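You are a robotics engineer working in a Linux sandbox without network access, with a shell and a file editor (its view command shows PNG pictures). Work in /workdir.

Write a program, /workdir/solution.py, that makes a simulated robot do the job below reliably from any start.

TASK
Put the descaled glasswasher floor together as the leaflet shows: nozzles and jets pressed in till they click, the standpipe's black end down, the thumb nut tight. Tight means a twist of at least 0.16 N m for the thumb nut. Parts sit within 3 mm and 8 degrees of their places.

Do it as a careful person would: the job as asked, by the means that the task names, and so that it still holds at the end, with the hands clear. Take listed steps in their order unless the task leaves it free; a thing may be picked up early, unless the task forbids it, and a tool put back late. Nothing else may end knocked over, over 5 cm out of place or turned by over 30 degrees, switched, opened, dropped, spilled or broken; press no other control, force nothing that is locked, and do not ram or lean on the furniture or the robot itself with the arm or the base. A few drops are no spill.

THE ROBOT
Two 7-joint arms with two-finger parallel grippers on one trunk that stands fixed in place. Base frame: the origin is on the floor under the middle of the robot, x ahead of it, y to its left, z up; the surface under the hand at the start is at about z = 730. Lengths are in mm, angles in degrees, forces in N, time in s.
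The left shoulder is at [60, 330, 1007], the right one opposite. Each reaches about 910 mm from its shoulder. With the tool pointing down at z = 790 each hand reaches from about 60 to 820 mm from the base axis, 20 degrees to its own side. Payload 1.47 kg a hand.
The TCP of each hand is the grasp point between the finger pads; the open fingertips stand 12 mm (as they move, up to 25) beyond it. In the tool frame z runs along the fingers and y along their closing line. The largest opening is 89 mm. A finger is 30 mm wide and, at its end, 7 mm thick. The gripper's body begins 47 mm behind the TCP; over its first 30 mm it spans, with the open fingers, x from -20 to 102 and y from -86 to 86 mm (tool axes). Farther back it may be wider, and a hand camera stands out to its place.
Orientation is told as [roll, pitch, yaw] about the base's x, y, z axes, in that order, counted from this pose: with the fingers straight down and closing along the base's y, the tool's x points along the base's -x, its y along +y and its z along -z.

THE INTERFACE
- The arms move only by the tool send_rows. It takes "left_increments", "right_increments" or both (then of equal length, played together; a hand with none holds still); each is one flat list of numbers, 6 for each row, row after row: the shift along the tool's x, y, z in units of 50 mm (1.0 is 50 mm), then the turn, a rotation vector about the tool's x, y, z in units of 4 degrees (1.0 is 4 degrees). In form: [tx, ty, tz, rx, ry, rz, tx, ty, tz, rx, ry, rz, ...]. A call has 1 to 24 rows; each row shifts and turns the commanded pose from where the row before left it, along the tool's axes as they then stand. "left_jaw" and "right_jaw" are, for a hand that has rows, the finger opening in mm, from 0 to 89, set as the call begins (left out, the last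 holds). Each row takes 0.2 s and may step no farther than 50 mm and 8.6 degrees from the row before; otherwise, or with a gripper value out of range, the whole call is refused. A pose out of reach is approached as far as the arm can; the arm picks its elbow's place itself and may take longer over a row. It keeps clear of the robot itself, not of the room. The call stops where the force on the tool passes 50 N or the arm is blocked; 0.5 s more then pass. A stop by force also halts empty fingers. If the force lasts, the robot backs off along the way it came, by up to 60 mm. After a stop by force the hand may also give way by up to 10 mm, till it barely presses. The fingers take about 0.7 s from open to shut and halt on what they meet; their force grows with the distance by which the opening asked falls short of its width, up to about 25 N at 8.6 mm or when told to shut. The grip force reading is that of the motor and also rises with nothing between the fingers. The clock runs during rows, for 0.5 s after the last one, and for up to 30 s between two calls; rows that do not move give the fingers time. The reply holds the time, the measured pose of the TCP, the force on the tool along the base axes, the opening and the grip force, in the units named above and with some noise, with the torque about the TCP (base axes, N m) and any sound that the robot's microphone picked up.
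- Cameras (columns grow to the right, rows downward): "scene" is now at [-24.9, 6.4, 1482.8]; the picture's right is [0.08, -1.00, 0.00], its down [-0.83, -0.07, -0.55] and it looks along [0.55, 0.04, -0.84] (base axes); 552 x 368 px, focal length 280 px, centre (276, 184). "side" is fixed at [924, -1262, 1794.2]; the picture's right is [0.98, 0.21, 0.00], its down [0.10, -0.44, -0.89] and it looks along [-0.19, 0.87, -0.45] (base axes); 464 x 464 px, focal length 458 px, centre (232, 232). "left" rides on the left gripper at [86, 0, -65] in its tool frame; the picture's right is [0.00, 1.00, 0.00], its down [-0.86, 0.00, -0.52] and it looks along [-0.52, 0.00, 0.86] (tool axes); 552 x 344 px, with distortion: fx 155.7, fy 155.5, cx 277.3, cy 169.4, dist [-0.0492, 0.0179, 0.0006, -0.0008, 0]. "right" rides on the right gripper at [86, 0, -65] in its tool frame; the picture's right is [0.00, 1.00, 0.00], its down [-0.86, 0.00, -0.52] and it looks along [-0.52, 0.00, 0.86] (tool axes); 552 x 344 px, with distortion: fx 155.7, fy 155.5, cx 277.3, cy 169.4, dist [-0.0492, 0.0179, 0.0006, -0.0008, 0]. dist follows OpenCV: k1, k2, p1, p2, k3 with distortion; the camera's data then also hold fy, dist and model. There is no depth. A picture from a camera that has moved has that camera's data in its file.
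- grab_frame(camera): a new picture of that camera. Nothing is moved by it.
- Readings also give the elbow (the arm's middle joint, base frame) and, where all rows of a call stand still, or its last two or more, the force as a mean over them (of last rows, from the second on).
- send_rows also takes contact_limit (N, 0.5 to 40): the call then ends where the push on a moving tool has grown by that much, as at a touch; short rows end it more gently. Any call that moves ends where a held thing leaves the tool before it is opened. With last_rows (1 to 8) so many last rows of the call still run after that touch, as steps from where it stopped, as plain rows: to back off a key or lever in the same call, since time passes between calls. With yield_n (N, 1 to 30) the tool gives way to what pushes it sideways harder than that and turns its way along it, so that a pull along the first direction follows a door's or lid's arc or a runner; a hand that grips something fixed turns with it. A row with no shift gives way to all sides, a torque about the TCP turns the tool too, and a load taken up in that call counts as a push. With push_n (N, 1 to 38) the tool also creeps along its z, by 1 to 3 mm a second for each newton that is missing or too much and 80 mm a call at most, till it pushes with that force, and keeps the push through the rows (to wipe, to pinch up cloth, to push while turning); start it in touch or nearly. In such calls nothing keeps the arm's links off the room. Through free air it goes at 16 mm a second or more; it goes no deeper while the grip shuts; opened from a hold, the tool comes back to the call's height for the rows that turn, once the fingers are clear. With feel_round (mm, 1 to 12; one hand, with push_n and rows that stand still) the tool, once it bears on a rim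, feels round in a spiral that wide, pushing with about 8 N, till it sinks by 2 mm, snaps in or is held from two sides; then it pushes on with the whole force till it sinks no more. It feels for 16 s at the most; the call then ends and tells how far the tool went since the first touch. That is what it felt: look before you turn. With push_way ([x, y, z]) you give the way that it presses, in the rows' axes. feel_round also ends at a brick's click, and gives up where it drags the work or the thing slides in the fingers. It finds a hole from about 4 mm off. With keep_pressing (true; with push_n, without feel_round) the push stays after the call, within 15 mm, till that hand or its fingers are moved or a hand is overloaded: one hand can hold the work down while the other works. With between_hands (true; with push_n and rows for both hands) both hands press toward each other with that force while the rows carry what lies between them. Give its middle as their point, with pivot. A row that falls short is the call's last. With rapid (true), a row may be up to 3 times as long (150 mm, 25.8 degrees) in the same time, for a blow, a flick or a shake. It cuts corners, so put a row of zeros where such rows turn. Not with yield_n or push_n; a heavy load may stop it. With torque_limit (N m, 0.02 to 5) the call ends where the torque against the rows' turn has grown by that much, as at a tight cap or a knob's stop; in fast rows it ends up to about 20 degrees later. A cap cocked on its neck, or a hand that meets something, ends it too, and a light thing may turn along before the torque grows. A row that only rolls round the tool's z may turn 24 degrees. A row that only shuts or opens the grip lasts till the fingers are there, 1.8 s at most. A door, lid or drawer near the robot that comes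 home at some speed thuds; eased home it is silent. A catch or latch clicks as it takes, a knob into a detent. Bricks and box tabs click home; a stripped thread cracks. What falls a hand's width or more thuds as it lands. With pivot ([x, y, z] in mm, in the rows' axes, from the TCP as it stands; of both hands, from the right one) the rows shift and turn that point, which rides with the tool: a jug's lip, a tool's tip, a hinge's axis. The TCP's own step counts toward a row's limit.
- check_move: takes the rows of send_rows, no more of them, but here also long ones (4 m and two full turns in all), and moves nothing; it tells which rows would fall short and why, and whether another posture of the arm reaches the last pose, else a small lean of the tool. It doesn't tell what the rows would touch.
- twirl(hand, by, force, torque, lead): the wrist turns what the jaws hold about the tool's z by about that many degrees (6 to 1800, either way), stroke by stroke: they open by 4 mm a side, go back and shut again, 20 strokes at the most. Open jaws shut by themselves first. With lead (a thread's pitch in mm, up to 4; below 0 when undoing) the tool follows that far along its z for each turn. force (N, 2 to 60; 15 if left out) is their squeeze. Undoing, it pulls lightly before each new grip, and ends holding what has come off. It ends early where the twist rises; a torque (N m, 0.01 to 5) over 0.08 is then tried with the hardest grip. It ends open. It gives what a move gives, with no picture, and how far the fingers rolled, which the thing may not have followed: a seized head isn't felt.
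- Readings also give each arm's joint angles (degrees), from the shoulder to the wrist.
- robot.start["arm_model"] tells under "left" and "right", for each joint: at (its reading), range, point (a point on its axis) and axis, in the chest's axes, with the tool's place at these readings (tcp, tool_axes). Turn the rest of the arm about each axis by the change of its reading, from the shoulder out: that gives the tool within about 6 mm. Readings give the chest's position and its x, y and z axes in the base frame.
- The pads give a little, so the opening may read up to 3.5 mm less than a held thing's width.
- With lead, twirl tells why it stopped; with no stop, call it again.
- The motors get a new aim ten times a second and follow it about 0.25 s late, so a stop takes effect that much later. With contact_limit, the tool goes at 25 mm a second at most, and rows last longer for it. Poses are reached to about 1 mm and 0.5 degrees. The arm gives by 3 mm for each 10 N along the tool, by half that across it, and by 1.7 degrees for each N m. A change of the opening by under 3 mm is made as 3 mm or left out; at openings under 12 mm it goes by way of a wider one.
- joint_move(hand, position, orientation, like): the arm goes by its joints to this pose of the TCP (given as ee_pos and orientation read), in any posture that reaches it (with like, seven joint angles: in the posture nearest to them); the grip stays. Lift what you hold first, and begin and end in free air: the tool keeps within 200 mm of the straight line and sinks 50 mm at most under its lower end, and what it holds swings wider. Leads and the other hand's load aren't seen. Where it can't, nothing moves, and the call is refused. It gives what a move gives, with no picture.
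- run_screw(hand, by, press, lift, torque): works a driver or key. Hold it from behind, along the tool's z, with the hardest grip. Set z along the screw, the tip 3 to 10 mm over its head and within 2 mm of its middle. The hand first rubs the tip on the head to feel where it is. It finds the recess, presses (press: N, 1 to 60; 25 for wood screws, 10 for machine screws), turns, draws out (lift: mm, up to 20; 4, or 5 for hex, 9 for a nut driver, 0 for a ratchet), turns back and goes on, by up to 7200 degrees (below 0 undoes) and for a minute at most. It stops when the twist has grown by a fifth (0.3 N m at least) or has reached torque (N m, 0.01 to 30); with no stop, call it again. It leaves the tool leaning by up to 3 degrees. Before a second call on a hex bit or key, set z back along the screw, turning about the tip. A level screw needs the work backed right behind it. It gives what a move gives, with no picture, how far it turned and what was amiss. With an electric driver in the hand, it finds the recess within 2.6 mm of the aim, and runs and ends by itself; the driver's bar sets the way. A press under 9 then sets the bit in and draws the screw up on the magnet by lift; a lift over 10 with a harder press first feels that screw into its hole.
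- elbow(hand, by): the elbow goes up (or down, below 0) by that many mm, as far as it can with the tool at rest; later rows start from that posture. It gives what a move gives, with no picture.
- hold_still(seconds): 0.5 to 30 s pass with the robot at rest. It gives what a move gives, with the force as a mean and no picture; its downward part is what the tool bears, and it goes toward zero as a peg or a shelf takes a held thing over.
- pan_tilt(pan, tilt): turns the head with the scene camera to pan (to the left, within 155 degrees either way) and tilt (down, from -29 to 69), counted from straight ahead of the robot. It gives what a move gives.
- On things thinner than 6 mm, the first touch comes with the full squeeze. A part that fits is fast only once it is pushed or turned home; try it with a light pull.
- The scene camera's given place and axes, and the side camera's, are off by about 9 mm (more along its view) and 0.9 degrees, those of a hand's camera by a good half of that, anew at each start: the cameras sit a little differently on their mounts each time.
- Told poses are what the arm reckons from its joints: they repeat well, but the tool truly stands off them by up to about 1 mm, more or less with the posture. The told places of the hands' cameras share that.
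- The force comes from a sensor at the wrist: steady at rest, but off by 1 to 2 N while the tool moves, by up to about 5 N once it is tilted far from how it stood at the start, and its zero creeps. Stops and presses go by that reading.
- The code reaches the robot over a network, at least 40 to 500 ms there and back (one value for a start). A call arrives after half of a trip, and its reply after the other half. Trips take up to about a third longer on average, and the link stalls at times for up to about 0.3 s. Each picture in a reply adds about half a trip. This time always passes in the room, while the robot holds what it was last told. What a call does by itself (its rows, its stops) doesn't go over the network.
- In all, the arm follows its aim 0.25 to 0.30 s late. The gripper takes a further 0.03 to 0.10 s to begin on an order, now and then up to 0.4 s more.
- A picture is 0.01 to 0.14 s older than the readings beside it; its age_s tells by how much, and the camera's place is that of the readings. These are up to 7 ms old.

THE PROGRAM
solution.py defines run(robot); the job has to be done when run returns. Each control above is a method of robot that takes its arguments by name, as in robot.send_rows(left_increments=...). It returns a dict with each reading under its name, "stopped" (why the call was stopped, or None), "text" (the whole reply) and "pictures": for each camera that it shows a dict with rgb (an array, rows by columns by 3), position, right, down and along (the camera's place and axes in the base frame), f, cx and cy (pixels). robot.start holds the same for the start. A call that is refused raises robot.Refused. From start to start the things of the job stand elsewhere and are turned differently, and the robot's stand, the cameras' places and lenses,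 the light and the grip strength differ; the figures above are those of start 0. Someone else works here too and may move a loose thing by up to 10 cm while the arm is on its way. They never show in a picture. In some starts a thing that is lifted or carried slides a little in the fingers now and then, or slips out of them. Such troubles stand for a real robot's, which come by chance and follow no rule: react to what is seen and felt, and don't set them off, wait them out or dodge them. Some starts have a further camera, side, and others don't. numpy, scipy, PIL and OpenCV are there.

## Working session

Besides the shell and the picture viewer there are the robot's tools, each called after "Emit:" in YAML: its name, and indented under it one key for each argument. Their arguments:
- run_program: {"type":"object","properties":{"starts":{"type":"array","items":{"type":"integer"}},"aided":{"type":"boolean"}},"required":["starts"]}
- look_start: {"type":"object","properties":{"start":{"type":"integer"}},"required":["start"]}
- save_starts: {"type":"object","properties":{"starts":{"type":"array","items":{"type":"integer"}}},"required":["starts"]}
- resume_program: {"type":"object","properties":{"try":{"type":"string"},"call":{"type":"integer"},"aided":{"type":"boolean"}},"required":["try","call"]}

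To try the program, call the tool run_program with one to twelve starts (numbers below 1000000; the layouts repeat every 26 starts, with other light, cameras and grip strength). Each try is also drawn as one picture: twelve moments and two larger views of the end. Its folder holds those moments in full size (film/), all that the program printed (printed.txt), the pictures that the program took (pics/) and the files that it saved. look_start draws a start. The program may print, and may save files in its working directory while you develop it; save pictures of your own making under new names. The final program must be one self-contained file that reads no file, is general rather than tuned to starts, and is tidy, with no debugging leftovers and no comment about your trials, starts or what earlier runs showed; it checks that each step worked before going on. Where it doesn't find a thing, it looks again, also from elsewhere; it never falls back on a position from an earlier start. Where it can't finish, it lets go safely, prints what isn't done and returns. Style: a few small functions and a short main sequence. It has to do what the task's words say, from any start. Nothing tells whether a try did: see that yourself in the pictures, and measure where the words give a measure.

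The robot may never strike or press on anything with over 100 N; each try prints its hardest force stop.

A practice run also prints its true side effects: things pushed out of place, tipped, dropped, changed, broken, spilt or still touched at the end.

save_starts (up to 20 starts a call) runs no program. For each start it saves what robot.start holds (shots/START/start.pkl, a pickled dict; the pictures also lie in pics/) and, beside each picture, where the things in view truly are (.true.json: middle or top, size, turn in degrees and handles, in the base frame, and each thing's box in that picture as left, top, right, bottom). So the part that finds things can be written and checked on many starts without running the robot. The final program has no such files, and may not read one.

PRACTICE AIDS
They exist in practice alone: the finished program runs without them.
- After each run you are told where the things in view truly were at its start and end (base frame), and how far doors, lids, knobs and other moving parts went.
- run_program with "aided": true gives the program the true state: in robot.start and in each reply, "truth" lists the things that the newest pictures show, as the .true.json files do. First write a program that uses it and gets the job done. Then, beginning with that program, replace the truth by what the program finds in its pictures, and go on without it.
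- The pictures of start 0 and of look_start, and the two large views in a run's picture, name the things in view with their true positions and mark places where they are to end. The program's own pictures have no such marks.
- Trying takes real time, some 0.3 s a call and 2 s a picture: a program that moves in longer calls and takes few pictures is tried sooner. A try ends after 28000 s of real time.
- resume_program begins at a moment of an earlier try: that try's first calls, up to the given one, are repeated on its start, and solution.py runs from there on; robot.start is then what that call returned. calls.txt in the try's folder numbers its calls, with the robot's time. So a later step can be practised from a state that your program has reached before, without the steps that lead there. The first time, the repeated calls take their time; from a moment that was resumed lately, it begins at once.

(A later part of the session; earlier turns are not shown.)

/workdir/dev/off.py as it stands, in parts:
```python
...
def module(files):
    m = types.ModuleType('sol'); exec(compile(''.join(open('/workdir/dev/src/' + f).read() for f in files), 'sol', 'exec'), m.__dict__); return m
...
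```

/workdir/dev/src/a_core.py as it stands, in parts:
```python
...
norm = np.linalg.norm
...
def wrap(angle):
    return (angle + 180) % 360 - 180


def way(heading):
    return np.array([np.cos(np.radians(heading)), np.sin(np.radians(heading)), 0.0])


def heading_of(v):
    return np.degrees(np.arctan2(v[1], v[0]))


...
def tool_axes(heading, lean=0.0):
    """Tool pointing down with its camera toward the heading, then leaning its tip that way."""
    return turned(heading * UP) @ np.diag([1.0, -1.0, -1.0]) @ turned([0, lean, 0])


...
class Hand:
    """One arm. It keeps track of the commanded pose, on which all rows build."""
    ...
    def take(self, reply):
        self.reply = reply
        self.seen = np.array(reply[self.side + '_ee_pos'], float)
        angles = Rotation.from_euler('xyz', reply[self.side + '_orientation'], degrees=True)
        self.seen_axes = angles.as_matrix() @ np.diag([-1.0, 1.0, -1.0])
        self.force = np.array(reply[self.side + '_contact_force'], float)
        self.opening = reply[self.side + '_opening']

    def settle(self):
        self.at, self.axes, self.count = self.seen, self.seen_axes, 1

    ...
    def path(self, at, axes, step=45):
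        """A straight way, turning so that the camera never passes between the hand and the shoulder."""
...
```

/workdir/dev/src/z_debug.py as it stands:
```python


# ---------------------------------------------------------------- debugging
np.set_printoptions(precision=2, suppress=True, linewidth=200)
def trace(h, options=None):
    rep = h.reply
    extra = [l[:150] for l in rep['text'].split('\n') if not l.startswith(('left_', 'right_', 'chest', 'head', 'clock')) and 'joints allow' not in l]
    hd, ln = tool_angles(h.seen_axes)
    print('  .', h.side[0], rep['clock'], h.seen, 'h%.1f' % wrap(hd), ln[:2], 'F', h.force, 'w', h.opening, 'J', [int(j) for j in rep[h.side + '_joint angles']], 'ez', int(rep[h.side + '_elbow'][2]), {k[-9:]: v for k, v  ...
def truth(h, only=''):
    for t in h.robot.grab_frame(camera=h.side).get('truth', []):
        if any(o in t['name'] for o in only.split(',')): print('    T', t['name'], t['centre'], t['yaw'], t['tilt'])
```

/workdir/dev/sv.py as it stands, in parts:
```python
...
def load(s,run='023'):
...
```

View /tmp/a.png

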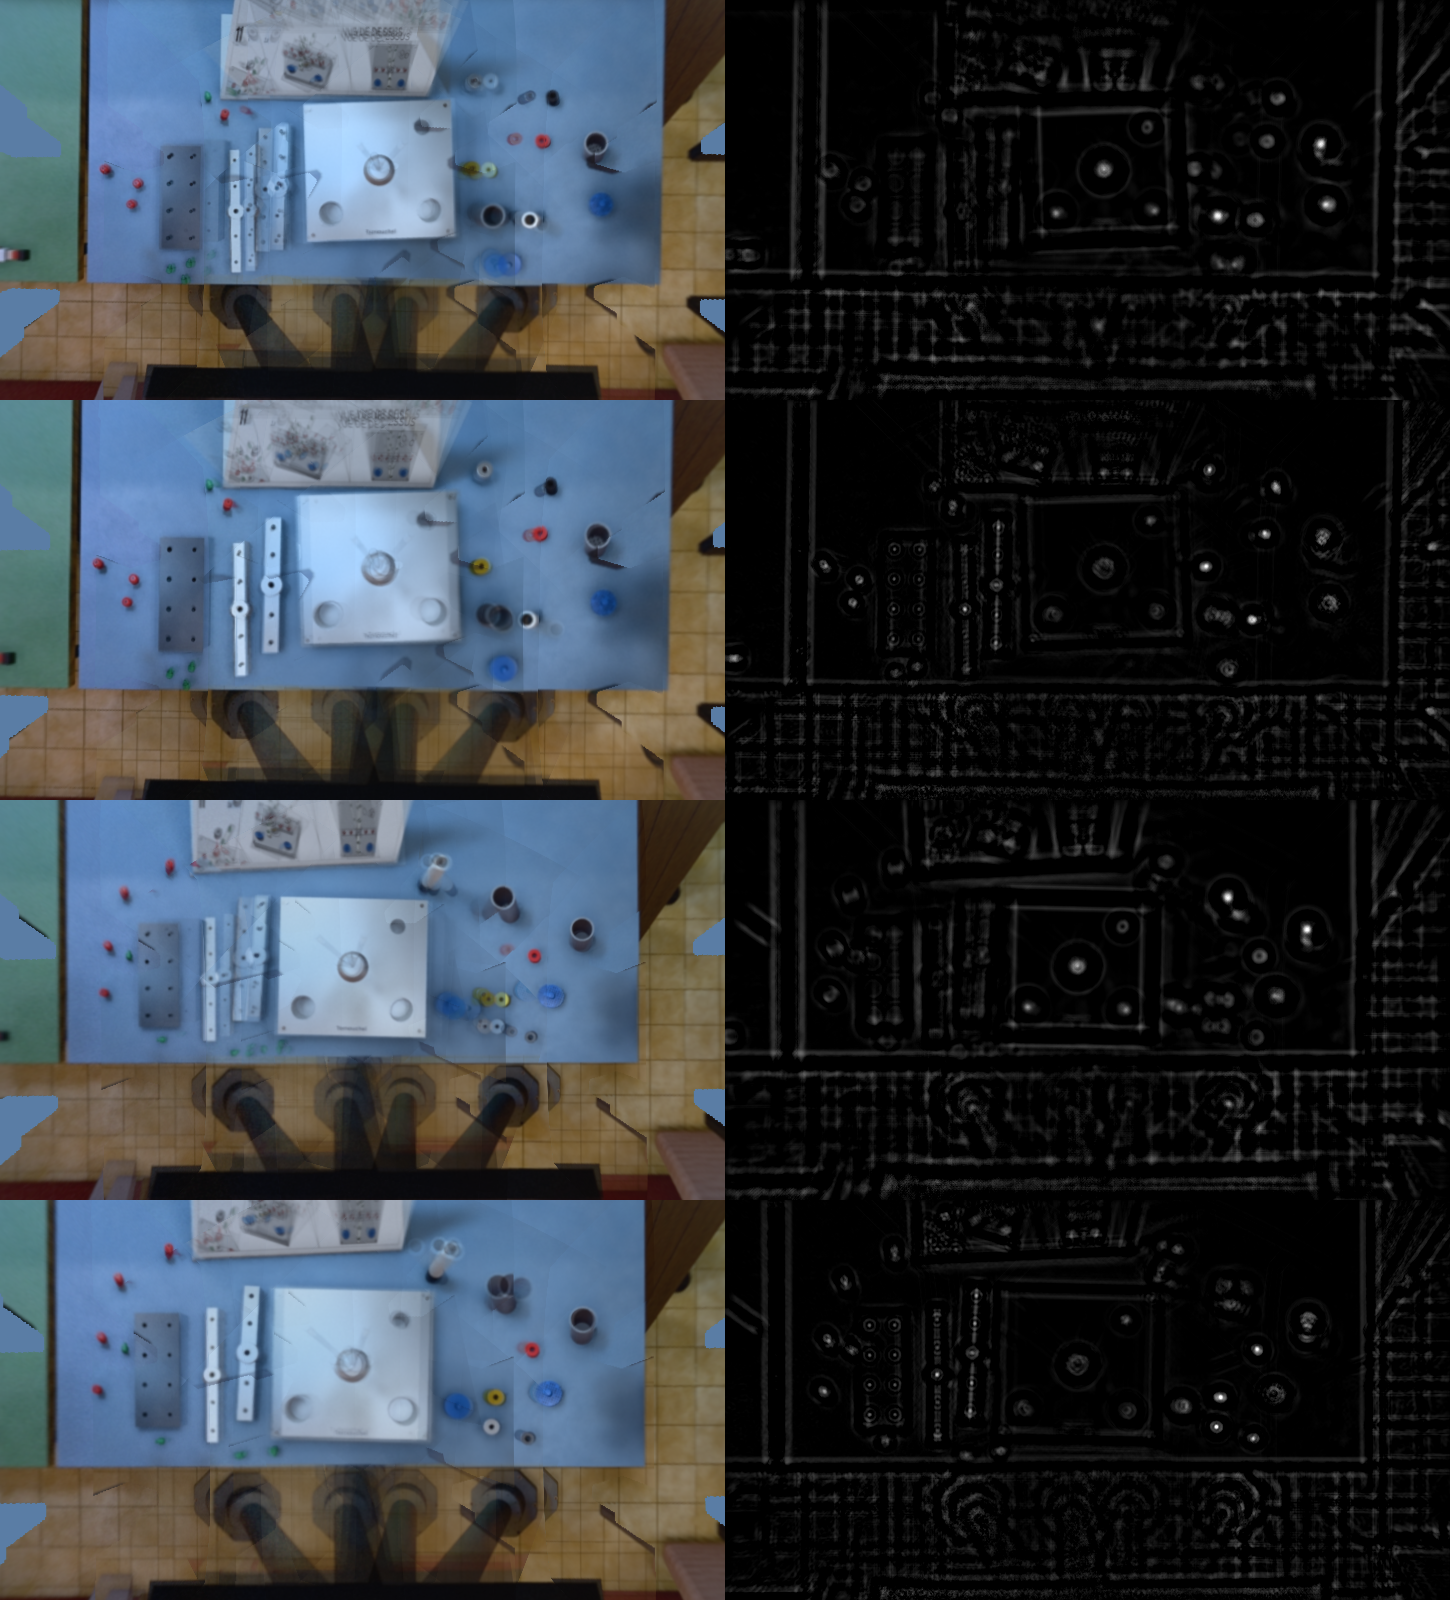

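```bash
cd /workdir/dev; python3 - <<'E'
import pickle,glob,json
for s in [0,1,2,4,5,6,7,8,9,11]:
    L,T=pickle.load(open(f'/workdir/runs/023_start{s}/survey.pkl','rb'))
    print(s,[(t['centre'][:2],t['tilt']) for t in T if 'nozzle' in t['name']],'| jets',[(t['centre'][:2],t['yaw']) for t in T if 'jet' in t['name']])
E
```

```text
0 [([440.0, 533.0], 0), ([619.0, 470.0], 180), ([310.0, 503.0], 0), ([597.0, 524.0], 0)] | jets [([314.0, 362.0], -102.0)]
1 [([857.0, 411.0], 0), ([488.0, 517.0], 0), ([744.0, 542.0], 0), ([766.0, 452.0], 0), ([610.0, 435.0], 0)] | jets [([533.0, 499.0], 126.0), ([621.0, 571.0], 35.0), ([575.0, 375.0], 129.0)]
2 [([670.0, 553.0], 0), ([593.0, 494.0], 0), ([790.0, 294.0], 0), ([639.0, 481.0], 0)] | jets [([464.0, 361.0], -98.0), ([426.0, 372.0], 12.0), ([450.0, 405.0], -13.0), ([835.0, 331.0], 21.0)]
4 [([401.0, 275.0], 0), ([366.0, 54.0], 0), ([761.0, 398.0], 0), ([742.0, -15.0], 0), ([560.0, 335.0], 0)] | jets [([808.0, 382.0], -26.0), ([527.0, 435.0], -121.0), ([410.0, 369.0], -33.0)]
5 [([448.0, 524.0], 0), ([458.0, 371.0], 0), ([539.0, 551.0], 0), ([786.0, 570.0], 0)] | jets [([771.0, 428.0], 5.0), ([454.0, 434.0], 155.0), ([801.0, 345.0], 23.0), ([454.0, 202.0], 34.0)]
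6 [([452.0, 470.0], 0), ([721.0, 458.0], 0), ([499.0, 322.0], 0), ([502.0, 502.0], 0)] | jets [([328.0, 412.0], -153.0), ([361.0, 208.0], -34.0)]
7 [([669.0, 475.0], 0), ([790.0, 384.0], 0), ([498.0, 502.0], 0), ([593.0, 534.0], 0), ([610.0, 385.0], 0)] | jets [([444.0, 360.0], 149.0), ([459.0, 453.0], -70.0), ([452.0, 120.0], 53.0)]
8 [([903.0, 410.0], 0), ([726.0, 547.0], 0), ([843.0, 511.0], 0), ([621.0, 556.0], 0), ([660.0, 435.0], 0)] | jets [([516.0, 431.0], -173.0), ([487.0, 270.0], -67.0), ([493.0, 205.0], -177.0)]
9 [([833.0, 384.0], 0), ([665.0, 509.0], 0), ([622.0, 187.0], 0), ([857.0, 228.0], 0), ([660.0, 335.0], 0)] | jets [([488.0, 359.0], 13.0), ([655.0, 460.0], -168.0), ([747.0, 174.0], -15.0), ([696.0, 176.0], 106.0)]
11 [([553.0, 374.0], 90), ([555.0, 195.0], 180), ([487.0, 366.0], 0), ([769.0, 263.0], 0), ([611.0, 276.0], 0)] | jets [([760.0, 380.0], 151.0), ([613.0, 387.0], 138.0), ([457.0, 193.0], 48.0), ([803.0, 47.0], -126.0)]
```

```bash
cd /workdir/dev; cat > ex19.py <<'E'
import pickle
def run(robot):
    L, R = Hand(robot, 'left'), Hand(robot, 'right'); out = []
    for h, s in ((L, 1), (R, -1)):
        rep = robot.joint_move(hand=h.side, position=[400, 450 * s, 1000], orientation=[0, 0, 180], like=[-20, 0, 0, 115, 0, 65, -20])
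        h.take(rep); h.settle(); trace(h)
    rng = np.random.default_rng(1)
    for k in range(420):
        h = (L, R)[k % 2]; s = 1 - 2 * (k % 2)
        near = k < 240
        d = rng.uniform(200, 380) if near else rng.uniform(660, 860)
        az = s * rng.uniform(-50, 45)
        p = h.shoulder + d * way(az); p[2] = rng.uniform(750, 950)
        if not near and k > 360: p = h.shoulder + rng.uniform(400, 650) * way(az); p[2] = rng.uniform(750, 950)
        hd = az + (rng.uniform(-175, 175) if near or k > 360 else rng.uniform(-80, 80)); lean = rng.choice([0, 0, 0, 15, 30] if near else [0, 10, 20, 30, 40])
        poses = h.path(p, tool_axes(hd, lean), 60)
        poses = [poses[int(round(i))] for i in np.linspace(0, len(poses) - 1, min(len(poses), 20))]
        at, ax, rows = h.at, h.axes, []
        for a, b in poses:
            rows += [*ax.T @ (a - at) / 50, *Rotation.from_matrix(ax.T @ b).as_rotvec(degrees=True) / 4]; at, ax = a, b
        rep = robot.check_move(**{h.side + '_increments': [float(x) for x in rows]})
        out.append((h.side, p, hd, lean, len(poses), rep['text']))
    pickle.dump(out, open('reach.pkl', 'wb'))
E
cat src/a_core.py src/z_debug.py ex19.py > ../solution.py
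```

```text
(no output)
```

Emit:
run_program:
  starts: [3]

```text
start 3: the program ran to its end; ended at 62 s after 426 calls; force stops 0; side effects: none; picture: runs/024_start3/film.png
truly, at the start (base frame, mm): glasswasher floor middle [515.0, 79.0, 799.0], turned 0.0 degrees; filter cup middle [494.0, -257.0, 750.0], turned -118.0 degrees; strainer lid middle [577.0, -371.0, 741.0], turned 176.0 degrees; filter cup middle [487.0, -357.0, 750.0], turned 11.0 degrees; strainer lid middle [503.0, -151.0, 741.0], turned -75.0 degrees; standpipe middle [421.0, -348.0, 759.0], turned 87.0 degrees; bearing bush middle [605.0, -198.0, 737.0], turned -9.0 degrees; wash arm middle [739.0, 150.0, 739.0], turned -84.0 degrees; spacer middle [429.0, -166.0, 737.0], turned 108.0 degrees; rinse arm middle [527.0, 295.0, 738.0], turned 0.0 degrees; thrust washer middle [491.0, -424.0, 734.0], turned 162.0 degrees; wash nozzle middle [472.0, 354.0, 740.0], turned -123.0 degrees; wash nozzle middle [623.0, 365.0, 740.0], turned 92.0 degrees; wash nozzle middle [760.0, 458.0, 740.0], turned 28.0 degrees; wash nozzle middle [727.0, 528.0, 740.0], turned 34.0 degrees; rinse jet middle [572.0, 540.0, 737.0], turned 46.0 degrees
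truly, at the end (base frame, mm): glasswasher floor middle [515.0, 79.0, 799.0], turned 0.0 degrees; filter cup middle [494.0, -257.0, 750.0], turned -118.0 degrees; strainer lid middle [577.0, -371.0, 741.0], turned 176.0 degrees; filter cup middle [487.0, -357.0, 750.0], turned 11.0 degrees; strainer lid middle [503.0, -151.0, 741.0], turned -75.0 degrees; standpipe middle [421.0, -348.0, 759.0], turned 87.0 degrees; bearing bush middle [605.0, -198.0, 737.0], turned -9.0 degrees; wash arm middle [739.0, 150.0, 739.0], turned -84.0 degrees; spacer middle [429.0, -166.0, 737.0], turned 108.0 degrees; rinse arm middle [527.0, 295.0, 738.0], turned 0.0 degrees; thrust washer middle [491.0, -424.0, 734.0], turned 162.0 degrees; wash nozzle middle [472.0, 354.0, 740.0], turned -123.0 degrees; wash nozzle middle [623.0, 365.0, 740.0], turned 92.0 degrees; rinse jet middle [431.0, 535.0, 737.0], turned -124.0 degrees; rinse jet middle [405.0, 344.0, 737.0], turned -172.0 degrees; thumb nut middle [631.0, -291.0, 738.0], turned -63.0 degrees
  . l 7.9 [399.7 449.6 999.8] h-0.0 [-0.1 -0.1] F [ 0.  -0.1  0.2] w 88.8 J [-19, -22, 0, 133, 0, 68, -19] ez 1298  
  . r 11.2 [ 399.6 -450.1 1000.2] h-0.2 [ 0.1 -0. ] F [-0.3 -0.1  0. ] w 88.8 J [-18, -22, 0, 133, 0, 69, -19] ez 1298
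```

```bash
cd /workdir/dev; cat > t13.py <<'E'
from off import *
import re
S=module(['a_core.py']); np.set_printoptions(precision=1,suppress=True,linewidth=200)
D=pickle.load(open('/workdir/runs/024_start3/reach.pkl','rb'))
from collections import Counter
print(Counter(re.sub(r'[-\d.]+','#',d[5])[:330] for d in D).most_common(12))
R=[]
for side,p,hd,lean,n,text in D:
    sh=np.array([60,330 if side=='left' else -330,1007.]); ax=S.tool_axes(hd,lean); z=ax[:,2]
    F=p-247*z-sh; q=F-(F@z)*z; W=F-76*q/np.linalg.norm(q)
    R.append((np.linalg.norm(W),S.wrap(hd-S.heading_of(F)),lean,np.linalg.norm((p-sh)[:2]),p[2],'short' in text and 'no row' not in text.lower(),text))
R.sort(key=lambda r:r[0])
pickle.dump(R,open('/tmp/R.pkl','wb'))
E
python3 t13.py
```

```text
[('every row is in reach', 355), ('left hand would fall short: row # (row #: the arm is stretched; short by # mm and # degrees; no clear posture reaches the last pose from here; it does with the tool turned by [#, #, #] degrees about the base axes)', 13), ('right hand would fall short: row # (row #: the arm is stretched; short by # mm and # degrees; no clear posture reaches the last pose from here; it does with the tool turned by [#, #, #] degrees about the base axes)', 11), ('left hand would fall short: row #, #, # (row #: the arm is stretched; short by # mm and # degrees; no clear posture reaches the last pose from here)', 7), ('left hand would fall short: row #, # (row #: the arm is stretched; short by # mm and # degrees; no clear posture reaches the last pose from here)', 5), ('right hand would fall short: row #, # (row #: the arm is stretched; short by # mm and # degrees; no clear posture reaches the last pose from here; it does with the tool turned by [#, #, #] degrees about the base axes)', 5), ('right hand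 would fall short: row #, #, # (row #: the arm is stretched; short by # mm and # degrees; no clear posture reaches the last pose from here)', 5), ('right hand would fall short: row #, # (row #: the arm is stretched; short by # mm and # degrees; no clear posture reaches the last pose from here)', 4), ('right hand would fall short: row # (row #: the arm is stretched; short by # mm and # degrees; no clear posture reaches the last pose from here)', 3), ('left hand would fall short: row #, # (row #: the arm is stretched; short by # mm and # degrees; no clear posture reaches the last pose from here; it does with the tool turned by [#, #, #] degrees about the base axes)', 3), ('left hand would fall short: row # (row #: joint # at its end (# is at the shoulder); short by # mm and # degrees; another posture of the arm reaches the last pose)', 2), ('left hand would fall short: row #, #, #, # (row #: the arm is stretched; short by # mm and # degrees; no clear posture reaches the last pose from here)', 2)]
```

```bash
cd /workdir/dev; python3 - <<'E'
import pickle,numpy as np
R=pickle.load(open('/tmp/R.pkl','rb'))
ok=[r for r in R if r[-1].startswith('every')]; bad=[r for r in R if not r[-1].startswith('every')]
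print('ok W range',[round(r[0]) for r in ok[:12]],[round(r[0]) for r in ok[-12:]], 'max head', sorted(round(abs(r[1])) for r in ok)[-8:])
for r in bad:
    if r[0]<655: print(np.round(r[:5]),r[-1][25:170])
E
```

```text
ok W range [93, 107, 130, 130, 131, 131, 135, 136, 139, 141, 142, 145] [628, 629, 630, 630, 632, 634, 636, 636, 640, 641, 645, 648] max head [172, 172, 173, 173, 174, 174, 174, 174]
[ 51. -60.  30. 209. 838.] rt: row 7, 8 (row 7: joint 2, 4 at its end (1 is at the shoulder); short by 10.0 mm and 2.0 degrees; another posture of the arm reaches the last 
[ 72.  16.  15. 204. 812.] t: row 6 (row 6: joint 2, 4 at its end (1 is at the shoulder); short by 49.0 mm and 4.0 degrees; another posture of the arm reaches the last pose
[ 75.  43.  30. 243. 855.] t: row 7 (row 7: joint 4 at its end (1 is at the shoulder); short by 17.0 mm and 4.0 degrees; another posture of the arm reaches the last pose)
[ 77. -12.  15. 205. 824.] rt: row 5 (row 5: joint 2, 4 at its end (1 is at the shoulder); short by 23.0 mm and 1.0 degrees; another posture of the arm reaches the last pos
[ 87. -42.  30. 235. 753.] t: row 6 (row 6: joint 4 at its end (1 is at the shoulder); short by 12.0 mm and 2.0 degrees; another posture of the arm reaches the last pose)
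[653. -12.  30. 831. 945.] t: row 9 (row 9: the arm is stretched; short by 7.0 mm and 0.0 degrees; no clear posture reaches the last pose from here; it does with the tool t
```

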